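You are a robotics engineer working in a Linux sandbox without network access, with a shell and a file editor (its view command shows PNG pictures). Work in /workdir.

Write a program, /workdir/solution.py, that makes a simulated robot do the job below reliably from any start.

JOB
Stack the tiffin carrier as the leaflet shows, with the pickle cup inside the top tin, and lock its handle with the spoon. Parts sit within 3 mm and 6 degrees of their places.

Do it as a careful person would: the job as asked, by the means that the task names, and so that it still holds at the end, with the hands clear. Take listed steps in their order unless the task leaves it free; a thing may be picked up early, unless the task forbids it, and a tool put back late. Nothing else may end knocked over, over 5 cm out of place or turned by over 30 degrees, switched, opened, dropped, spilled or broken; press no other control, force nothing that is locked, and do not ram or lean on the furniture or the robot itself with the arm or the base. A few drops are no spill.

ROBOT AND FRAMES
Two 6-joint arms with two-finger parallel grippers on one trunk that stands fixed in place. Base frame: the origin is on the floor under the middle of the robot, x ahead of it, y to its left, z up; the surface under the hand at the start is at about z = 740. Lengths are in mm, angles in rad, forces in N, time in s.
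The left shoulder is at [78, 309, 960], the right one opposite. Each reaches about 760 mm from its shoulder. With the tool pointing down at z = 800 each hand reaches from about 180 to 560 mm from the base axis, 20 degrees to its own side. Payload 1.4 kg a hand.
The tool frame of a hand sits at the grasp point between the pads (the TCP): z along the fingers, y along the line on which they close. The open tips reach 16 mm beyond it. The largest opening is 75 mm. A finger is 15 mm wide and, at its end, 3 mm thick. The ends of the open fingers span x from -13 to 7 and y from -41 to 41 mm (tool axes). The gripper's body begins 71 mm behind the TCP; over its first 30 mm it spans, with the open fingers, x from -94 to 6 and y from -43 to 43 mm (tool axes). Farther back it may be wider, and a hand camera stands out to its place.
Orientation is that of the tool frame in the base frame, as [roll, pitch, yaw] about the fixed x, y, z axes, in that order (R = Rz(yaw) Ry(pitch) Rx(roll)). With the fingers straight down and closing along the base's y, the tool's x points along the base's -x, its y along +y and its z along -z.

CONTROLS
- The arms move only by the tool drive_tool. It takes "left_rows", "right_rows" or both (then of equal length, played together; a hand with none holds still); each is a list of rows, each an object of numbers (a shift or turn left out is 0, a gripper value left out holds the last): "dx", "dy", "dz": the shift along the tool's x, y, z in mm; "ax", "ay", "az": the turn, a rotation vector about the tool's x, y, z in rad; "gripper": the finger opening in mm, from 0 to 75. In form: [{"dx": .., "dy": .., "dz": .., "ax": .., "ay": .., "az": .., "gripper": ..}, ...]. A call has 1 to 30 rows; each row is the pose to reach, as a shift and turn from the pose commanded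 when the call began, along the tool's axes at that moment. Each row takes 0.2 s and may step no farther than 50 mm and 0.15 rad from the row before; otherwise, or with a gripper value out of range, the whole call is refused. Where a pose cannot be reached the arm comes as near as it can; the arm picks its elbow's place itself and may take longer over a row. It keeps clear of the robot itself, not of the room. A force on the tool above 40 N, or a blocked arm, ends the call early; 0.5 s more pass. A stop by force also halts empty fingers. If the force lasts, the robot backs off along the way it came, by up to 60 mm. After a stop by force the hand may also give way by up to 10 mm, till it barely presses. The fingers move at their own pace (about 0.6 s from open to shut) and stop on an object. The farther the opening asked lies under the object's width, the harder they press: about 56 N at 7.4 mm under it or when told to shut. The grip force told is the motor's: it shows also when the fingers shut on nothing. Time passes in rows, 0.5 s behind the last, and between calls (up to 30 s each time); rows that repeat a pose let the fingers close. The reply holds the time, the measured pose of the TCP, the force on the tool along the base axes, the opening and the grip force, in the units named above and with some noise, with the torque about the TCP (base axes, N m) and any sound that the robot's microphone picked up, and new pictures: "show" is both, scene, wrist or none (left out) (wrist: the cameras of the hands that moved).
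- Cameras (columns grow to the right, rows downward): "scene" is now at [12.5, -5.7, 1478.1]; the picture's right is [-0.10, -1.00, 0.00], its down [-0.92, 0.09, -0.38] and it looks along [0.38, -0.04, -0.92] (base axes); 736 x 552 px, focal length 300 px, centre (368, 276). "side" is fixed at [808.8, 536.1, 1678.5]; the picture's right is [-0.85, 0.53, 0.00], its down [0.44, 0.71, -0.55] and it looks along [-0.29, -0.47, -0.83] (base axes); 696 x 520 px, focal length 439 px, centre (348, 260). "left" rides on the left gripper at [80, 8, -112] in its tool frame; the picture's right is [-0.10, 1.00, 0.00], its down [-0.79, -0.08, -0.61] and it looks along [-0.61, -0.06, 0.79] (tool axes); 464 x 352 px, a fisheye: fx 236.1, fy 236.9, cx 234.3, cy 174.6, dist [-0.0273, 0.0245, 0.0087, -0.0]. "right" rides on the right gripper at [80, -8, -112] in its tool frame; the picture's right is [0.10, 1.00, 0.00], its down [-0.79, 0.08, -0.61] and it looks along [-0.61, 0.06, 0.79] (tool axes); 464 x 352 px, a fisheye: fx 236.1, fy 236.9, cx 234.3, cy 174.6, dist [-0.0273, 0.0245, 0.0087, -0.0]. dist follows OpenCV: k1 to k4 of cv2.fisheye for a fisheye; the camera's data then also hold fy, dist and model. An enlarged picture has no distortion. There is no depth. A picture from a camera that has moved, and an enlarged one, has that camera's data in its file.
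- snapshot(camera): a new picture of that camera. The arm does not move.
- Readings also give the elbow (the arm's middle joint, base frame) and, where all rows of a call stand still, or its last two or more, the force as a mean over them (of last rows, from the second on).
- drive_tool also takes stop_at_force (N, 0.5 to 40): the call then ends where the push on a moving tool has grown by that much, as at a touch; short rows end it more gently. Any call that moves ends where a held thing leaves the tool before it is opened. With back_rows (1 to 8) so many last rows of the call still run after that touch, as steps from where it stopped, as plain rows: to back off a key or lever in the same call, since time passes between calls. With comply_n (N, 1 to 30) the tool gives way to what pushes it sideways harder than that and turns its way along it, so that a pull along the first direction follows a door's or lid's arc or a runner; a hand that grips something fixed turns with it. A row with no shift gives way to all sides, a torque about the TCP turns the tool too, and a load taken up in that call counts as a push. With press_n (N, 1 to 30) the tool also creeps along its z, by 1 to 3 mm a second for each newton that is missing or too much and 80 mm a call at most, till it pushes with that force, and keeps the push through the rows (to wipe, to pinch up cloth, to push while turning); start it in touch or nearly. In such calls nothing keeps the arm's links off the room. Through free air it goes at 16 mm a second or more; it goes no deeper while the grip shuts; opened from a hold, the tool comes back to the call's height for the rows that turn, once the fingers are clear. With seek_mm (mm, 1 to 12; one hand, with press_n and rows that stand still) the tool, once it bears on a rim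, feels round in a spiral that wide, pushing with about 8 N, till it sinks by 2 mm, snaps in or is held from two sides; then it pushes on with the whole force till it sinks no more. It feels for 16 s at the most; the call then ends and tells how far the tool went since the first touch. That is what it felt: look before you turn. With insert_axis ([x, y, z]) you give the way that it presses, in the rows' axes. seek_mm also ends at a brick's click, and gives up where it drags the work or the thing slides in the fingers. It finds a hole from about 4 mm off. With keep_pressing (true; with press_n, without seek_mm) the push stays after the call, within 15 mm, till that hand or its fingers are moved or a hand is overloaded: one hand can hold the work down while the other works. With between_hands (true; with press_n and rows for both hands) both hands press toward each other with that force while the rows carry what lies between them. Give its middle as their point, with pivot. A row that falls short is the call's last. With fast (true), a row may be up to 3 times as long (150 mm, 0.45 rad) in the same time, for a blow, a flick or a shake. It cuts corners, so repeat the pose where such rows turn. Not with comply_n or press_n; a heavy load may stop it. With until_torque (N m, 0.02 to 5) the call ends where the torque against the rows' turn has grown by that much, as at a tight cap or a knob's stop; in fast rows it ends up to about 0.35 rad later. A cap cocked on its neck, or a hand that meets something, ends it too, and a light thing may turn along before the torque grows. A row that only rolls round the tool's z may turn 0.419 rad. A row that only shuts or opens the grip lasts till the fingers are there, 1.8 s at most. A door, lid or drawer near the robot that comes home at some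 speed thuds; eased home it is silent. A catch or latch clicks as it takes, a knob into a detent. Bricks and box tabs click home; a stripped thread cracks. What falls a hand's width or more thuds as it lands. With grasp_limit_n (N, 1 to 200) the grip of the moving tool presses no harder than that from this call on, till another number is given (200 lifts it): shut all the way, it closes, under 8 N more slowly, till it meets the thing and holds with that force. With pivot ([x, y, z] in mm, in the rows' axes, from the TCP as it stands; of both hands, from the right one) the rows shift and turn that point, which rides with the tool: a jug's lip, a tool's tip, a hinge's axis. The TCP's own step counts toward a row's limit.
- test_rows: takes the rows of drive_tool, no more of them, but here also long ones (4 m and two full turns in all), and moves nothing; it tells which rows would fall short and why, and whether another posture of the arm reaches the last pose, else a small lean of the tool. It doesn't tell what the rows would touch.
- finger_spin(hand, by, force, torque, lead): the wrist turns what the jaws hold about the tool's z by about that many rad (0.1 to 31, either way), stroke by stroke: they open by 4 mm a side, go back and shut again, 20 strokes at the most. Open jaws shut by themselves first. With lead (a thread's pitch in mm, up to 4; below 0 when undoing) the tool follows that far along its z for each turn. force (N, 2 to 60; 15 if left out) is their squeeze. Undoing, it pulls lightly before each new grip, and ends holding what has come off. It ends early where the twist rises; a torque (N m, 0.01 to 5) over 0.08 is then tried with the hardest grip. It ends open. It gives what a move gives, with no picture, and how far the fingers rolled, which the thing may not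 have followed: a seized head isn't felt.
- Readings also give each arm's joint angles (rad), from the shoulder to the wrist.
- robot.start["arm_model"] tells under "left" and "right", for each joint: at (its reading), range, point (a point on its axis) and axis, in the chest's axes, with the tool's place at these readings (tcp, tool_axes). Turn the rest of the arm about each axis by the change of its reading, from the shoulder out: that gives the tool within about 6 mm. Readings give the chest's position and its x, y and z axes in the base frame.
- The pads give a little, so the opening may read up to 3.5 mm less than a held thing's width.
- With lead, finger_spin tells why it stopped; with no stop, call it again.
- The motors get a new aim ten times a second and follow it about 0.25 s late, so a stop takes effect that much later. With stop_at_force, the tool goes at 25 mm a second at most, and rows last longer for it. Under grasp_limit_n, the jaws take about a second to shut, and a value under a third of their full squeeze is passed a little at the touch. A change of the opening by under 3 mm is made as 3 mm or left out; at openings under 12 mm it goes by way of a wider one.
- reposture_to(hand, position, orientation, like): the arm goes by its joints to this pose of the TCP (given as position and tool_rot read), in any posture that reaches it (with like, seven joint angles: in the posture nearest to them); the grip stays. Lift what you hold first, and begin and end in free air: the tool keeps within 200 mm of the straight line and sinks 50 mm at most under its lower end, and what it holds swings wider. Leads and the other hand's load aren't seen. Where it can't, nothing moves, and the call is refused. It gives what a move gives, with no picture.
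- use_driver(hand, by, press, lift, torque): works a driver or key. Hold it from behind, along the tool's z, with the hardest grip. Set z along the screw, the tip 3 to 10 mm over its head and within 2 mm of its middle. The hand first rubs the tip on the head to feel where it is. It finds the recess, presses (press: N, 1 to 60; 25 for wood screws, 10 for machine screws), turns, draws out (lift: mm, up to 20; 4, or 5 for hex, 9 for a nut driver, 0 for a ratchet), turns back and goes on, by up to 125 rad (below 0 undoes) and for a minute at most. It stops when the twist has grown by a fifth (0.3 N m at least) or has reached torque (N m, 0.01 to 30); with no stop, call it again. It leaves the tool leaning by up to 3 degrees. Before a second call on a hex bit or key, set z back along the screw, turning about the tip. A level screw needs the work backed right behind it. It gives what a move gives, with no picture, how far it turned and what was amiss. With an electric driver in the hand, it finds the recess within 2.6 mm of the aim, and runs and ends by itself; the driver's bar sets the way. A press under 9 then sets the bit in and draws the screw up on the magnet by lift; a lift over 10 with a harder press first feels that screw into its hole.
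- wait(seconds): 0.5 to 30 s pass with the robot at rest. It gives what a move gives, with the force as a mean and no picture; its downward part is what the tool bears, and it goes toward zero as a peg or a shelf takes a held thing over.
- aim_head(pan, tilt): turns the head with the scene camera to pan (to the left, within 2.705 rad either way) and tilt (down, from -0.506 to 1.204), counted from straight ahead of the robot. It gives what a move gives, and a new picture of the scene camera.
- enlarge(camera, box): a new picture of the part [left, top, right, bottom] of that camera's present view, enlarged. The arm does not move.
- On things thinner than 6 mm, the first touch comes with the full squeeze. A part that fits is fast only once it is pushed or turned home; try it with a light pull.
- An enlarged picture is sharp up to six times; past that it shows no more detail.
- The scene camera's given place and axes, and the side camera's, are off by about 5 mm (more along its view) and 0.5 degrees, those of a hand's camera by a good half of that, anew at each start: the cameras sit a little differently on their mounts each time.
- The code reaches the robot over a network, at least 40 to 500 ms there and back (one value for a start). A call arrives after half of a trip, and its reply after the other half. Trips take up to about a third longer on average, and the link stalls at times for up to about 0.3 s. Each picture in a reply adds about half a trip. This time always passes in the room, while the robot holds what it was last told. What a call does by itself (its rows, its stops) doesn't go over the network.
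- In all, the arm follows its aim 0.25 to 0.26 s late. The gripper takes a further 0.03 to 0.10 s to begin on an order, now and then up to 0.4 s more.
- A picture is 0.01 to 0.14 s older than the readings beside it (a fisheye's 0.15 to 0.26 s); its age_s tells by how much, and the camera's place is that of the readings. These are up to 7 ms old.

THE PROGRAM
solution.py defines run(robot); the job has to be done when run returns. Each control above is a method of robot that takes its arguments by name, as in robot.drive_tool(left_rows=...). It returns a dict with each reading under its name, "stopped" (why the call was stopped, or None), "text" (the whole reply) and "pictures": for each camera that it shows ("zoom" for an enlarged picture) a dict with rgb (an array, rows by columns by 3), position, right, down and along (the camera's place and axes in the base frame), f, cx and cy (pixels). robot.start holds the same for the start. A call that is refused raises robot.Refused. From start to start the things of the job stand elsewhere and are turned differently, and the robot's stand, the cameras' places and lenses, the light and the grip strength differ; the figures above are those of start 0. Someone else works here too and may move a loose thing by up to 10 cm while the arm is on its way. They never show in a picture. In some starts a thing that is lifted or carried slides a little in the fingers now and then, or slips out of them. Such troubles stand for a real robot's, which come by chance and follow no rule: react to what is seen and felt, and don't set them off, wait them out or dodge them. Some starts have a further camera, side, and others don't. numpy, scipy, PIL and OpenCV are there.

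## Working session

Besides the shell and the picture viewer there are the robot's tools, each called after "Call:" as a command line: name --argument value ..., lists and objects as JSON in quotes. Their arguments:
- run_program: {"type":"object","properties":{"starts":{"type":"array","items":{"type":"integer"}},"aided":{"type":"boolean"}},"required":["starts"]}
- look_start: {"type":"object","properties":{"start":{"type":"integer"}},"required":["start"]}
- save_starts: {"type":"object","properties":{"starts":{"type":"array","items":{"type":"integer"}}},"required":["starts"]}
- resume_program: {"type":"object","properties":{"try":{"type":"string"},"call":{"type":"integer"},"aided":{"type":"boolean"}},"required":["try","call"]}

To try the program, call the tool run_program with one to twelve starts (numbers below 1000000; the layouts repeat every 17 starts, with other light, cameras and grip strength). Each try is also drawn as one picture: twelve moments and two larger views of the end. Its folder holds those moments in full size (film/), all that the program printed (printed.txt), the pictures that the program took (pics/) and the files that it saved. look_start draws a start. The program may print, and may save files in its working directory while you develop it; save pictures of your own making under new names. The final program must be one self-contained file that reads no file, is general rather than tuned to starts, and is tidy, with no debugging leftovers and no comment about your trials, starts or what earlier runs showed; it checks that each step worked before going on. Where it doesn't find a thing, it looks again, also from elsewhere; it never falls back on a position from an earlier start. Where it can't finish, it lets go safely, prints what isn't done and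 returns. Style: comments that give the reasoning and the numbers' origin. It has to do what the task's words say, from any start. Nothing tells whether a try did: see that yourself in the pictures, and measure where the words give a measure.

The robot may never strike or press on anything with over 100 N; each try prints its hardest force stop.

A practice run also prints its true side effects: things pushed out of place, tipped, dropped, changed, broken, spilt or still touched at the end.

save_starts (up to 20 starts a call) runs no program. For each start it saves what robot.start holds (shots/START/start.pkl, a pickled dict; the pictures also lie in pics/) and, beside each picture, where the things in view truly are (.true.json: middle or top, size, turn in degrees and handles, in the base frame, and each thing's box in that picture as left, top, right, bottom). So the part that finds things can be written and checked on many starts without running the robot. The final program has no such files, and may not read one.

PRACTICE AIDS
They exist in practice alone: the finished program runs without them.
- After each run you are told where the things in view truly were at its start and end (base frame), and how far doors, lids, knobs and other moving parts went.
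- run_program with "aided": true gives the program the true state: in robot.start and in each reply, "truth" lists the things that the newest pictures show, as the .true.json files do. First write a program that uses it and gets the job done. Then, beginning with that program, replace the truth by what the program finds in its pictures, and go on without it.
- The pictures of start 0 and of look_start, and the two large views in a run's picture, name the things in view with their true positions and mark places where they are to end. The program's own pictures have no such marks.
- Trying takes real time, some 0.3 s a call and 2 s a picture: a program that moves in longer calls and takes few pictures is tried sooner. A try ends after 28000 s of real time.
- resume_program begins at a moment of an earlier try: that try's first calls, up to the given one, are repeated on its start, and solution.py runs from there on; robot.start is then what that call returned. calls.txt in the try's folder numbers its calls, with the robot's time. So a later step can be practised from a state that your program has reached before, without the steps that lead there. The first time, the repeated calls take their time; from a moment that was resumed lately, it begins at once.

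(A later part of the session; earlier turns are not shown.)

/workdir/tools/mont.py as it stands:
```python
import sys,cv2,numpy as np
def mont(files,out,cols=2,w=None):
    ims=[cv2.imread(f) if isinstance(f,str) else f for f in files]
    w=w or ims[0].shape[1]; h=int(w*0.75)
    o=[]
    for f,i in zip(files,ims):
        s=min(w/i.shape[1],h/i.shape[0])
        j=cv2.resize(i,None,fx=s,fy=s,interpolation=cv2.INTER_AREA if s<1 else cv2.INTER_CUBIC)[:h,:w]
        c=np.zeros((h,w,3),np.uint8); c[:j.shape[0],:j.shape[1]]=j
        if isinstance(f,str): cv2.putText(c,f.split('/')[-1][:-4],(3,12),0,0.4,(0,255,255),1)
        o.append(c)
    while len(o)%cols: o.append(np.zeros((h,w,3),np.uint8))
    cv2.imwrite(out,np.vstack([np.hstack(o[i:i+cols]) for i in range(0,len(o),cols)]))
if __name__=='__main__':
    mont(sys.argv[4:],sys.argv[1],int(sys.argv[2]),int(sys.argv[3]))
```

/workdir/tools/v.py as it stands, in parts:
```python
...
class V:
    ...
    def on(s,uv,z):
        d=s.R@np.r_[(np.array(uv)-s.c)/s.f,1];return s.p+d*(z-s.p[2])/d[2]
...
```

View /workdir/view/a.png

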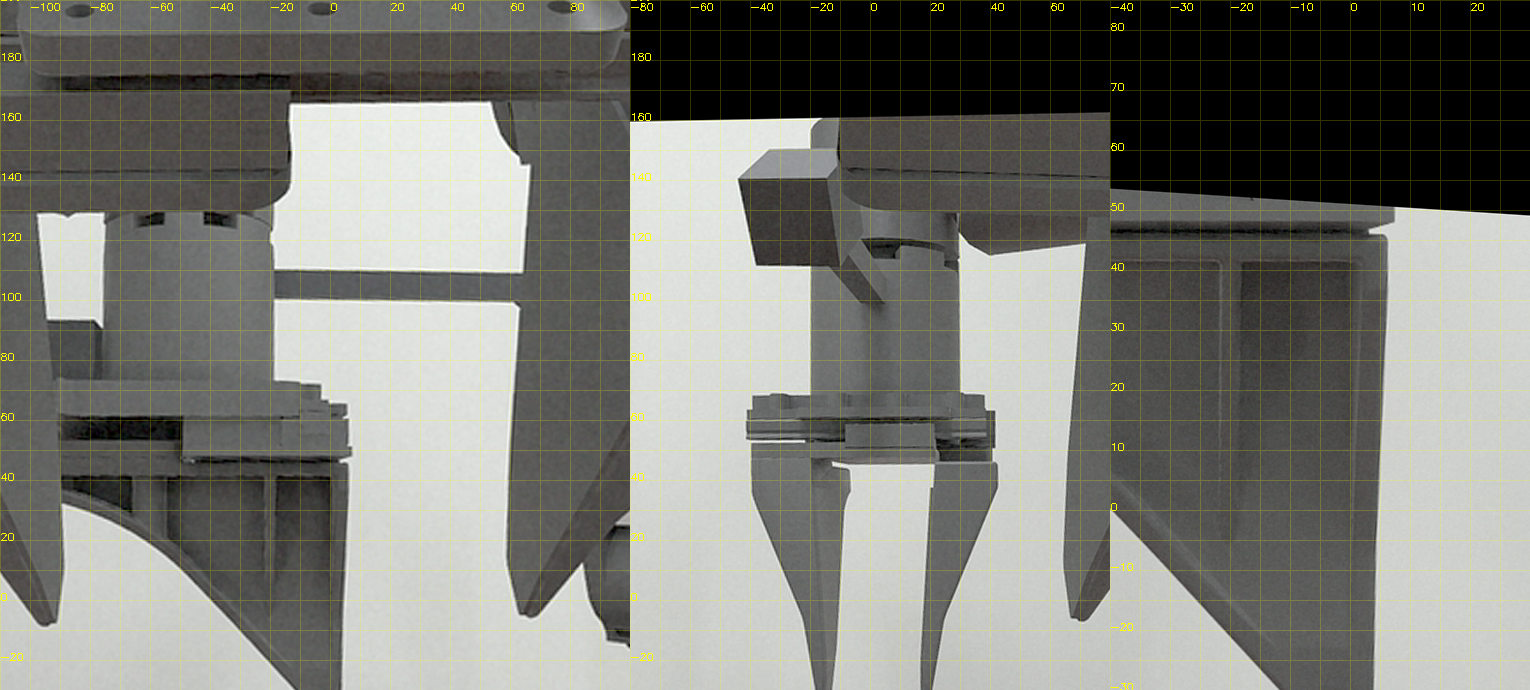

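View /workdir/view/b.png

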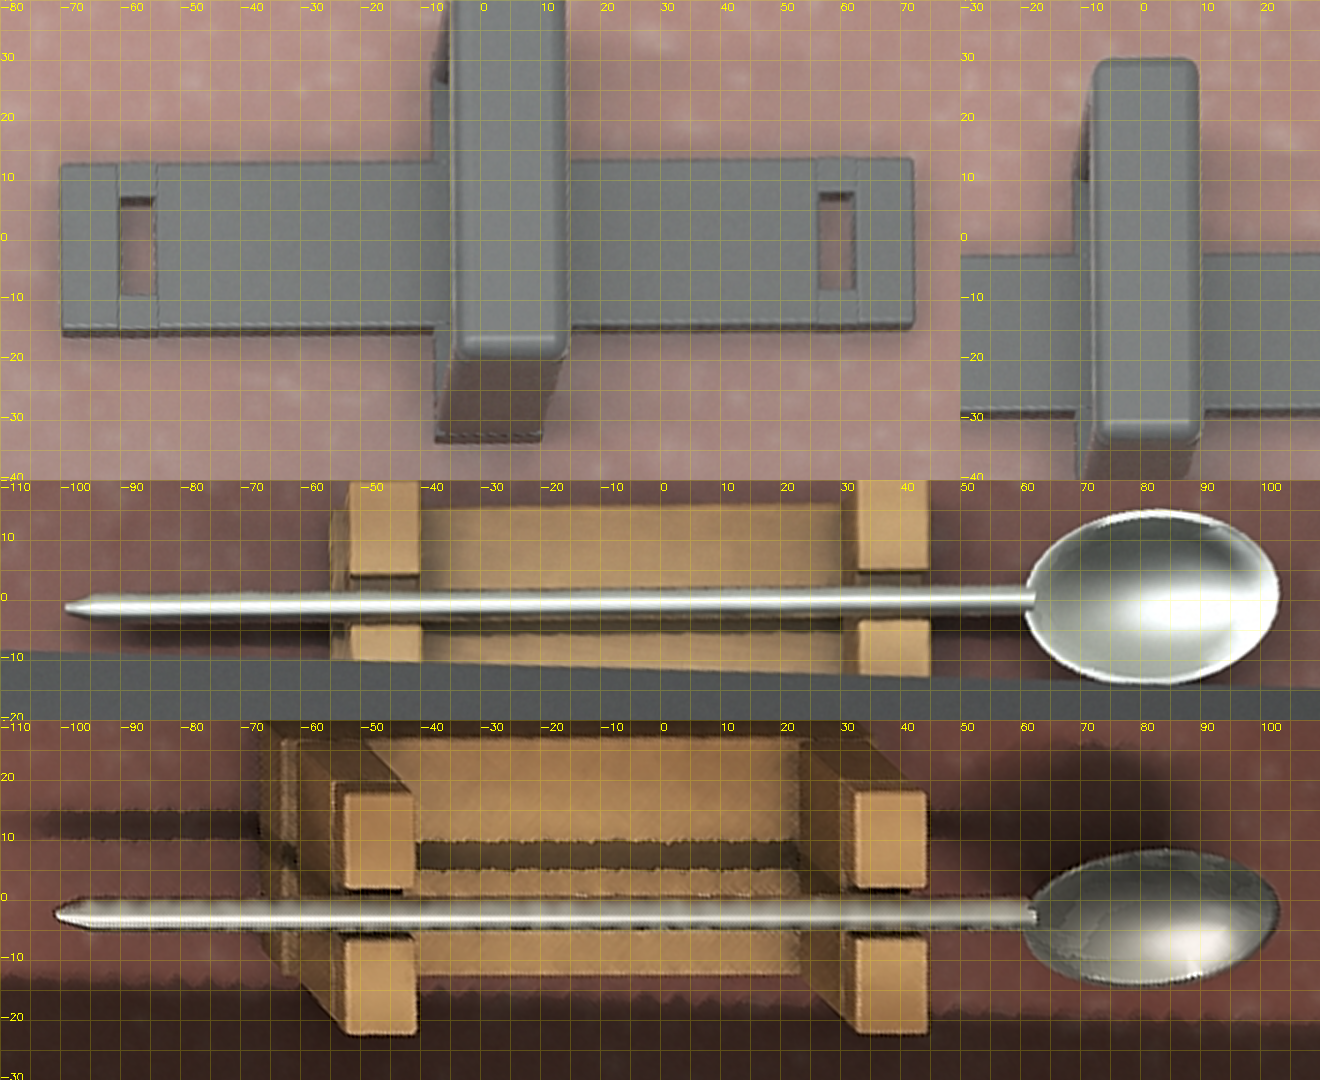

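```bash
cd /workdir
cat > src/10_geom.py <<'EOF'
import itertools

import cv2
import numpy as np
from scipy.ndimage import map_coordinates
from scipy.spatial.transform import Rotation

# ---------------------------------------------------------------- geometry
# Poses are 4 x 4 matrices in the base frame; lengths in mm, angles in rad.

DEG = np.pi / 180
X, Y, Z = np.eye(3)
FINGERS_DOWN = np.diag([-1.0, 1.0, -1.0])


def rot(vector):
    return Rotation.from_rotvec(vector).as_matrix()


def rotvec(matrix):
    return Rotation.from_matrix(matrix).as_rotvec()


def pose(position, rotation=np.eye(3)):
    result = np.eye(4)
    result[:3, :3], result[:3, 3] = rotation, position
    return result


def level(position, yaw=0.0):
    return pose(position, rot(Z * yaw))


def shifted(place, shift):
    result = place.copy()
    result[..., :3, 3] += shift
    return result


def apply(place, points):
    """Points (n, 3) in the axes of one or many poses, told in the base frame."""
    return points @ np.swapaxes(place[..., :3, :3], -1, -2) + place[..., None, :3, 3]


def yaw_of(place):
    return np.arctan2(place[1, 0], place[0, 0])


def tilt_of(place):
    return np.arccos(np.clip(place[2, 2], -1, 1))


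def wrap(angle, period=2 * np.pi):
    return (angle + period / 2) % period - period / 2


def norm(vectors):
    return np.linalg.norm(vectors, axis=-1)


def unit(vectors):
    return vectors / np.maximum(norm(vectors), 1e-9)[..., None]


def turn_onto(a, b):
    """The smallest rotation that takes the direction a to the direction b."""
    axis = np.cross(a, b)
    return rot(unit(axis) * np.arctan2(norm(axis), a @ b))


def tool_axes(yaw, lean, roll=0.0):
    """Fingers down, leant about the closing line so that they point toward yaw."""
    return rot(Z * yaw) @ rot(X * roll) @ rot(-Y * lean) @ FINGERS_DOWN


def between(a, b, share):
    turn = rotvec(b[:3, :3] @ a[:3, :3].T)
    return pose(a[:3, 3] + share * (b[:3, 3] - a[:3, 3]), rot(share * turn) @ a[:3, :3])


inv = np.linalg.inv

# -------------------------------------------------------------- kinematics
# Link lengths and ranges are those of robot.start["arm_model"]. The joints here are
# swing, shoulder, elbow bend, wrist pitch, wrist side and roll, alike for both arms.

ARM_FOOT = {"left": np.array([60.0, 300.0, 960.0]), "right": np.array([60.0, -300.0, 960.0])}
SHOULDER_OUT, UPPER_ARM, FOREARM, WRIST_DROP = 20.0, 264.0, 252.24, 74.0
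WRIST_IN_TOOL = np.array([-44.0, 0.0, -166.3])
FOREARM_KINK = 0.2402
JOINT_LOW = np.array([-2.58, -1.536, 0.2, -1.536, -1.536, -2.059])  # bend 0 is singular
JOINT_HIGH = np.array([2.58, 2.059, 2.81, 1.536, 1.536, 2.059])


def joints_for(hand, tools):
    """Joint angles for one or many tool poses; too far away shows as bend 0."""
    axes = tools[..., :3, :3]
    wrist = tools[..., :3, 3] + axes @ WRIST_IN_TOOL - ARM_FOOT[hand]
    swing = np.arctan2(wrist[..., 1], wrist[..., 0])
    c, s = np.cos(swing)[..., None], np.sin(swing)[..., None]
    upright = axes @ FINGERS_DOWN
    outward = c * upright[..., 0, :] + s * upright[..., 1, :]
    sideways = c * upright[..., 1, :] - s * upright[..., 0, :]
    pitch = np.arctan2(outward[..., 2], upright[..., 2, 2])
    side = -np.arcsin(np.clip(sideways[..., 2], -1, 1))
    roll = np.arctan2(sideways[..., 0], sideways[..., 1])
    out = norm(wrist[..., :2]) + WRIST_DROP * np.sin(pitch) - SHOULDER_OUT
    up = wrist[..., 2] + WRIST_DROP * np.cos(pitch)
    cosine = (out**2 + up**2 - UPPER_ARM**2 - FOREARM**2) / (2 * UPPER_ARM * FOREARM)
    bend = np.arccos(np.clip(cosine, -1, 1))
    shoulder = np.arctan2(out, up) - np.arctan2(
        FOREARM * np.sin(bend), UPPER_ARM + FOREARM * np.cos(bend))
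    wrist_pitch = pitch - shoulder - bend - FOREARM_KINK + np.pi
    return np.stack([swing, shoulder, bend, wrist_pitch, side, roll], axis=-1)


def tools_at(hand, joints):
    """Tool poses for rows of joint angles."""
    swing, shoulder, bend, wrist_pitch, side, roll = np.atleast_2d(joints).T
    pitch = wrist_pitch + shoulder + bend + FOREARM_KINK - np.pi
    out = (SHOULDER_OUT + UPPER_ARM * np.sin(shoulder) + FOREARM * np.sin(shoulder + bend)
           - WRIST_DROP * np.sin(pitch))
    up = (UPPER_ARM * np.cos(shoulder) + FOREARM * np.cos(shoulder + bend)
          - WRIST_DROP * np.cos(pitch))
    wrist = ARM_FOOT[hand] + np.column_stack([out * np.cos(swing), out * np.sin(swing), up])
    axes = (rot(np.outer(swing, Z)) @ rot(np.outer(pitch, Y)) @ rot(np.outer(side, X))
            @ rot(np.outer(roll, Z)) @ FINGERS_DOWN)
    tools = np.tile(np.eye(4), (len(swing), 1, 1))
    tools[:, :3, :3], tools[:, :3, 3] = axes, wrist - axes @ WRIST_IN_TOOL
    return tools


def joint_room(hand, tools):
    """How far (rad) the tightest joint is from its end at these poses."""
    joints = joints_for(hand, tools)
    return np.minimum(joints - JOINT_LOW, JOINT_HIGH - joints).min(axis=-1)

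EOF
cat > exp/e6.py <<'EOF'
import pickle,time
np.set_printoptions(precision=2,suppress=True,linewidth=170)
class B:
    def __init__(s,robot):
        s.r=robot;s.last=robot.start;s.cmd={h:s.meas(h) for h in('left','right')}
    def meas(s,h): return pose(s.last[h+'_position'],Rotation.from_euler('xyz',s.last[h+'_tool_rot']).as_matrix())
    def mk(s,h,poses):
        return [dict(zip(['dx','dy','dz','ax','ay','az'],map(float,[*D[:3,3],*rotvec(D[:3,:3])]))) for D in inv(s.cmd[h])@np.array(poses)]
    def rows(s,h,poses,**kw):
        s.last=s.r.drive_tool(**{h+'_rows':s.mk(h,poses)},**kw);s.cmd[h]=poses[-1]
        if s.last['stopped'] or 'out of reach' in s.last['text']: print(s.last['text']);s.cmd[h]=s.meas(h)
    def jgo(s,h,T,n=20):
        s.rows(h,tools_at(h,np.linspace(joints_for(h,s.cmd[h]),joints_for(h,T),n+1)[1:]))
def park(h):
    a=(80 if h=='left' else -80)*DEG
    return pose(ARM_FOOT[h]+[190*np.cos(a),190*np.sin(a),30],tool_axes(a,0))
def run(robot):
    b=B(robot);rng=np.random.default_rng(0)
    b.jgo('left',park('left'))
    h='right';T0=pose([380,-30,990],tool_axes(0.3,0.4));b.jgo(h,T0)
    print(joints_for(h,b.meas(h)),b.last[h+'_joint angles'])
    q0=joints_for(h,T0);E=[]
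    for k in range(4):
        sg=(-1)**k*np.array([1,1,-1,1,1,1])
        b.rows(h,tools_at(h,q0+np.outer([.03,.03,.02,.01,.005,0],sg)));E.append(joints_for(h,b.meas(h))-q0);print('err mrad',E[-1]*1000)
    dead=abs(E[0]+E[2]-E[1]-E[3])/4*np.array([1,1,-1,1,1,1]);print('dead',dead*1000)
    for name,prof in [('none',[0]),('z6',[0,2,-1.7,1.4,-1.1,.8,-.5,0]),('z10',[0,2,-1.8,1.6,-1.45,1.3,-1.15,1,-.85,.7,-.5,0]),('zz',[0,1.5,1.5,-1.3,-1.3,1.1,1.1,-.9,-.9,.7,.7,-.5,-.5,0]),('big',[0,3,-2.6,2.2,-1.9,1.6,-1.3,1,-.7,0])]:
        D=[]
        for k in range(8):
            T=shifted(T0,rng.normal(0,2,3));b.rows(h,tools_at(h,joints_for(h,T)+np.outer(prof,dead)))
            M=b.meas(h);D.append(np.r_[M[:3,3]-T[:3,3],rotvec(M[:3,:3]@T[:3,:3].T)/DEG])
        print(name,np.mean(D,0),np.std(D,0))
    for yaw,lean,roll,z,y in [(90,30,0,775,-60),(90,30,15,775,-60),(90,30,30,775,-60),(90,30,0,775,160),(90,0,0,775,-60),(0,0,0,775,-60),(0,0,0,755,-300),(0,20,0,775,-60),(0,50,0,775,-60),(0,40,0,775,-60),(90,0,0,880,-60),(90,0,0,905,-60),(90,0,0,920,-60)]:
        xs=np.arange(340,120,-8.)
        P=[pose([340,y,950],tool_axes(yaw*DEG,lean*DEG,roll*DEG))]+[pose([x,y,z],tool_axes(yaw*DEG,lean*DEG,roll*DEG)) for x in xs]
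        rows=b.mk(h,P)
        for r in rows:r['gripper']=20
        t=robot.test_rows(right_rows=rows)['text']
        import re
        m=re.search(r'\(row (\d+): ([^;]*)',t)
        print(yaw,lean,roll,z,y,(xs[int(m[1])-2],m[1],m[2]) if m else t)
    b.jgo(h,park(h));robot.snapshot(camera='scene');robot.snapshot(camera='side')
    for cam,box in (('scene',[-50,-50,150,100]),('right',[100,-60,300,140]),('right',[100.5,20.5,120.5,30.5]),('scene',[100.5,20.5,160.5,90.5])):
        try:
            z=robot.enlarge(camera=cam,box=box);p=z['pictures']['zoom'];print(z['text'],p['f'],p['cx'],p['cy'],p['rgb'].shape)
        except robot.Refused as e: print(e)
EOF
cat src/10_geom.py exp/e6.py > solution.py
```

```text
(no output)
```

Call:
run_program --starts '[2]' --aided true

```text
start 2: the program ran to its end; ended at 136 s after 66 calls; force stops 0; side effects: none; picture: runs/009_start2/film.png
truly, at the start (base frame, mm): tiffin frame middle [471.0, 187.0, 829.0], turned 94.0 degrees; tiffin tin middle [488.0, 340.0, 764.0], turned -166.0 degrees; tin lid middle [285.0, 404.0, 750.0], turned -176.0 degrees; tiffin tin middle [490.0, -44.0, 764.0], turned 91.0 degrees; tin lid middle [317.0, -123.0, 750.0], turned 77.0 degrees; tiffin tin middle [351.0, 601.0, 764.0], turned -117.0 degrees; tin lid middle [477.0, -307.0, 750.0], turned -63.0 degrees; pickle cup middle [479.0, 509.0, 752.0], turned -89.0 degrees; carrying handle middle [334.0, 115.0, 763.0], turned -89.0 degrees; locking spoon middle [261.0, 136.0, 761.0], turned -90.0 degrees; spoon rest middle [262.0, 141.0, 752.0], turned -90.0 degrees
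truly, at the end (base frame, mm): tiffin frame middle [471.0, 187.0, 829.0], turned 94.0 degrees; tiffin tin middle [488.0, 340.0, 764.0], turned -166.0 degrees; tin lid middle [285.0, 404.0, 750.0], turned -176.0 degrees; tiffin tin middle [490.0, -44.0, 764.0], turned 91.0 degrees; tin lid middle [317.0, -123.0, 750.0], turned 77.0 degrees; tiffin tin middle [351.0, 601.0, 764.0], turned -117.0 degrees; tin lid middle [477.0, -307.0, 750.0], turned -63.0 degrees; pickle cup middle [479.0, 509.0, 752.0], turned -89.0 degrees; carrying handle middle [334.0, 115.0, 763.0], turned -89.0 degrees; locking spoon middle [261.0, 136.0, 761.0], turned -90.0 degrees
-5.53  4.22  5.36  3.7 ]
none [ 0.08 -1.12 -0.69 -0.16 -0.24 -0.31] [1.27 1.25 2.04 0.26 0.33 0.22]
z6 [-0.66 -0.26 -1.37 -0.25  0.18 -0.03] [0.59 0.43 0.77 0.15 0.13 0.09]
z10 [-0.7  -0.08 -0.97 -0.19  0.14 -0.04] [0.4  0.67 0.57 0.12 0.13 0.1 ]
zz [-0.52 -0.11 -0.67 -0.11  0.1  -0.08] [0.37 0.69 0.28 0.16 0.07 0.08]
big [-0.47 -0.39 -0.71 -0.1   0.12 -0.1 ] [0.55 0.52 0.85 0.16 0.15 0.09]
90 30 0 775 -60 (np.float64(220.0), '17', "the arm would meet the robot's body")
90 30 15 775 -60 (np.float64(204.0), '19', "the arm would meet the robot's body")
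90 30 30 775 -60 (np.float64(196.0), '20', "the arm would meet the robot's body")
90 30 0 775 160 (np.float64(220.0), '17', "the arm would meet the robot's body")
90 0 0 775 -60 (np.float64(220.0), '17', "the arm would meet the robot's body")
0 0 0 775 -60 (np.float64(164.0), '24', "the arm would meet the robot's body")
0 0 0 755 -300 (np.float64(196.0), '20', "the arm would meet the robot's body")
0 20 0 775 -60 (np.float64(292.0), '8', "the arm would meet the robot's body")
0 50 0 775 -60 (np.float64(316.0), '5', "the arm would meet the robot's body")
0 40 0 775 -60 (np.float64(316.0), '5', "the arm would meet the robot's body")
90 0 0 880 -60 every row is in reach
90 0 0 905 -60 every row is in reach
90 0 0 920 -60 every row is in reach
time: 132.9
left_position: [93.2, 485.8, 989.6]
left_tool_rot: [3.14, -0.005, -1.745]
left_wrist_force: [0.2, 0.1, -0.8]
left_ft_torque: [0.0, -0.02, -0.01]
left_opening: 75.0
left_grasp_force: 0.0
left_joint angles: [-1.395, -0.143, 0.0, 1.922, 1.37, 1.573, 0.003]
left_elbow: [56.8, 281.9, 1221.0]
right_position: [206.5, -486.8, 996.9]
right_tool_rot: [-3.107, 0.079, 2.161]
right_wrist_force: [0.2, -0.3, -0.1]
right_ft_torque: [0.06, 0.04, 0.03]
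right_opening: 75.0
right_grasp_force: 0.1
right_joint angles: [-0.894, -0.033, 0.0, 1.78, 1.319, 1.611, 0.087]
right_elbow: [67.1, -308.8, 1224.2]
right joints allow a turn about the tool's z of: [2.094, -2.269]
the right forearm leant on something, up to 19 N
chest position: [-0.0, -0.2, 960.0]
chest axes: [[1.0, -0.0001, 0.0], [0.0001, 1.0, 0.0], [0.0, 0.0, 1.0]]
head pan, tilt: [0.246, 1.061]
stops so far: 1
stopped in row 18 (right hand): the arm was blocked; the commanded pose is now the measured one
-50 is not a number from 0 to 736
-60 is not a number from 0 to 352
7.33 times; it has an f, cx and cy of its own 1730.9 1431.6 1669.7 (464, 464, 3)
7.89 times; it has an f, cx and cy of its own 2265.6 2240.9 2014.8 (552, 736, 3)
```

```bash
cd /workdir; head -7 runs/009_start2/printed.txt; P=runs/009_start2/pics; python3 tools/mont.py view/a.png 2 736 $(ls $P/*scene.png | tail -1) $(ls $P/*side.png | tail -1)
```

```text
[ 0.73  0.38  1.08  1.07 -0.15 -0.4 ] [0.726, 0.379, 0.0, 1.325, 1.07, 1.726, 0.401]
err mrad [ 8.   11.8  -2.46  4.99 -0.17  0.13]
err mrad [ -1.96 -10.76   9.11  -3.42  -8.74  -5.11]
err mrad [ 5.92 10.35 -3.46  3.8   3.25  4.49]
err mrad [-1.65 -9.3   7.09 -4.68 -9.63 -5.09]
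dead [ 4.38 10.55 -5.53  4.22  5.36  3.7 ]
none [ 0.08 -1.12 -0.69 -0.16 -0.24 -0.31] [1.27 1.25 2.04 0.26 0.33 0.22]
```

View /workdir/view/a.png

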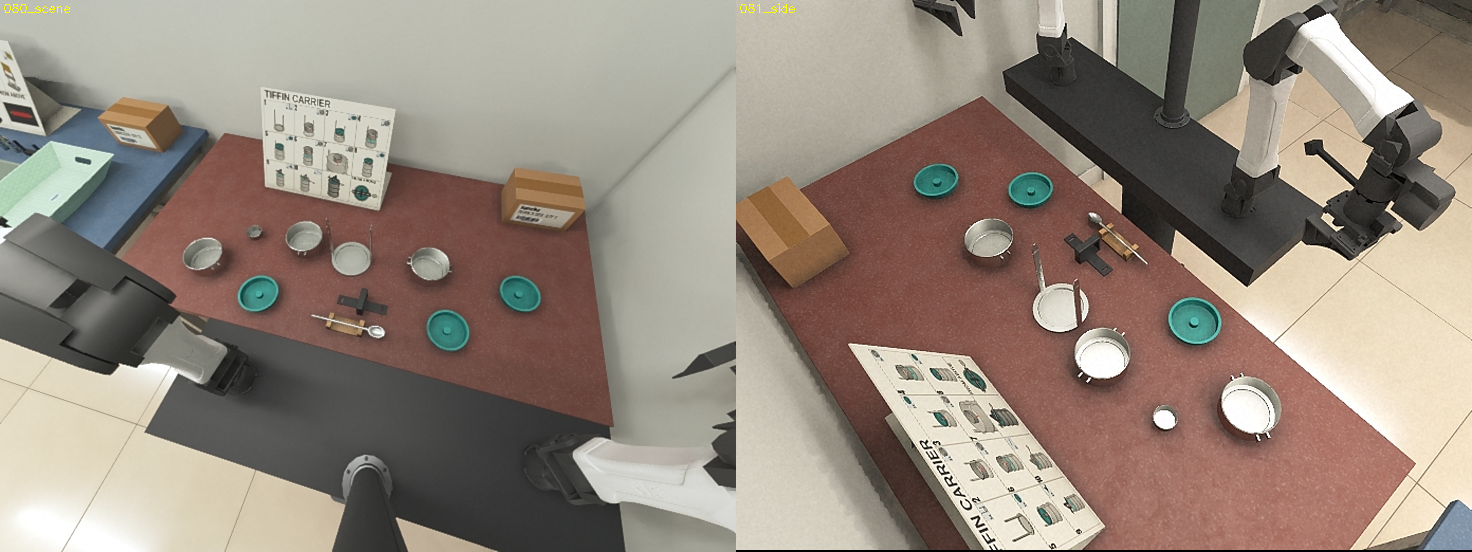

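```bash
cd /workdir
cat > tools/m3.py <<'EOF'
import sys;sys.path.insert(0,'tools')
from v import *
a=V('runs/009_start2/pics/080_scene.png');b=V('runs/009_start2/pics/081_side.png')
for z in (820,840,850,860,880): print(z,a.on((146,432),z),a.on((611,427),z),b.on((1253-736,271),z),b.on((1003-736,72),z),b.on((1248-736,286),z-40))
for i in list(range(0,34,2)):
    o=[]
    for c in ('scene','left','right'):
        v=V(f'shots/{i}/pics/000_{c}.png');I=v.bgr[...,::-1].astype(float);R,G,B=I.transpose(2,0,1)
        m=(R>1.25*G)&(G<1.4*B);t=np.median(I[m],0);te=np.median(I[(G>1.6*R)&(G>.9*B)&(G>40)],0)
        o+=[t.astype(int),round(t[1]/t[0],2),te.astype(int)]
        if c=='scene':
            n,l,st,_=cv2.connectedComponentsWithStats(cv2.morphologyEx(m.astype(np.uint8),cv2.MORPH_OPEN,np.ones((3,3))));ys,xs=np.nonzero(np.isin(l,[k for k in range(1,n) if st[k,4]>50]))
            P=np.array([v.on(p,740) for p in zip(xs[::7],ys[::7])]);ext=(P.min(0)[:2].round(),P.max(0)[:2].round())
    print(i,*o,*ext)
EOF
python3 tools/m3.py
```

```text
820 [-83.12 455.26 820.  ] [ 156.56 -463.73  820.  ] [117.18 483.39 820.  ] [ 106.04 -441.79  820.  ] [128.18 492.17 780.  ]
840 [-80.04 442.07 840.  ] [ 152.44 -449.3   840.  ] [131.79 487.59 840.  ] [ 120.9  -417.09  840.  ] [141.93 496.01 800.  ]
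850 [-78.5  435.48 850.  ] [ 150.38 -442.08  850.  ] [139.1  489.69 850.  ] [ 128.32 -404.74  850.  ] [148.81 497.93 810.  ]
860 [-76.96 428.89 860.  ] [ 148.32 -434.87  860.  ] [146.4  491.79 860.  ] [ 135.75 -392.39  860.  ] [155.69 499.84 820.  ]
880 [-73.88 415.7  880.  ] [ 144.2  -420.44  880.  ] [161.01 495.99 880.  ] [ 150.61 -367.68  880.  ] [169.44 503.68 840.  ]
0 [102  68  60] 0.67 [42 98 92] [81 52 45] 0.64 [33 84 77] [90 62 56] 0.69 [36 88 83] [ 236. -642.] [990. 946.]
2 [108  74  66] 0.69 [ 47 110 102] [121  83  73] 0.69 [ 58 122 113] [123  84  74] 0.68 [ 52 113 104] [ 176. -532.] [ 915. 1836.]
4 [129  88  80] 0.68 [ 57 125 120] [156 102  90] 0.65 [ 75 159 149] [124  83  75] 0.67 [ 66 125 120] [ 142. -718.] [875. 685.]
6 [92 66 66] 0.72 [38 92 97] [100  71  68] 0.71 [ 44 100 101] [98 69 74] 0.7 [ 48 105 115] [ 187. -712.] [872. 665.]
8 [93 65 59] 0.7 [ 44 100  95] [107  70  59] 0.65 [41 97 88] [89 61 55] 0.69 [ 47 100  94] [ 172. -517.] [ 869. 1793.]
10 [84 57 50] 0.68 [39 84 77] [81 55 47] 0.68 [40 84 76] [78 55 49] 0.71 [35 79 74] [ 149. -674.] [888. 732.]
12 [101  71  63] 0.7 [ 45 111 104] [125  86  76] 0.69 [ 50 123 114] [109  78  71] 0.72 [ 45 107 103] [ 137. -530.] [ 876. 1802.]
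14 [87 61 56] 0.7 [40 91 89] [106  74  69] 0.7 [ 42 106 104] [94 70 66] 0.74 [ 44 103 102] [ 231. -634.] [985. 785.]
16 [113  78  73] 0.69 [ 57 126 126] [116  80  75] 0.69 [ 49 126 127] [124  84  78] 0.68 [ 62 133 131] [ 156. -734.] [ 918. 1047.]
18 [105  71  63] 0.68 [ 51 114 106] [112  75  66] 0.67 [ 55 119 110] [112  76  66] 0.68 [ 62 126 116] [ 149. -629.] [890. 761.]
20 [107  68  57] 0.64 [45 93 82] [113  72  62] 0.64 [ 45 102  91] [100  63  52] 0.63 [42 86 74] [ 181. -624.] [919. 773.]
22 [96 62 53] 0.65 [42 89 80] [98 62 54] 0.63 [42 99 90] [100  63  53] 0.63 [44 96 84] [ 235. -588.] [981. 808.]
24 [93 64 58] 0.69 [42 94 88] [104  66  56] 0.63 [44 96 87] [112  76  67] 0.68 [ 48 103  95] [ 186. -626.] [924. 767.]
26 [98 66 59] 0.67 [48 96 91] [102  68  61] 0.67 [39 88 83] [90 60 54] 0.67 [39 81 76] [ 134. -589.] [ 966. 1147.]
28 [101  69  63] 0.68 [43 95 90] [98 64 56] 0.65 [41 90 84] [97 65 56] 0.67 [40 88 80] [ 188. -536.] [1019. 1837.]
30 [97 61 52] 0.63 [44 92 83] [117  72  61] 0.62 [ 53 106  94] [116  75  65] 0.65 [ 59 112 102] [ 177. -682.] [879. 722.]
32 [104  67  59] 0.64 [ 54 110 103] [106  71  64] 0.67 [ 43 102  97] [101  66  59] 0.65 [ 57 112 106] [ 137. -633.] [887. 993.]
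```

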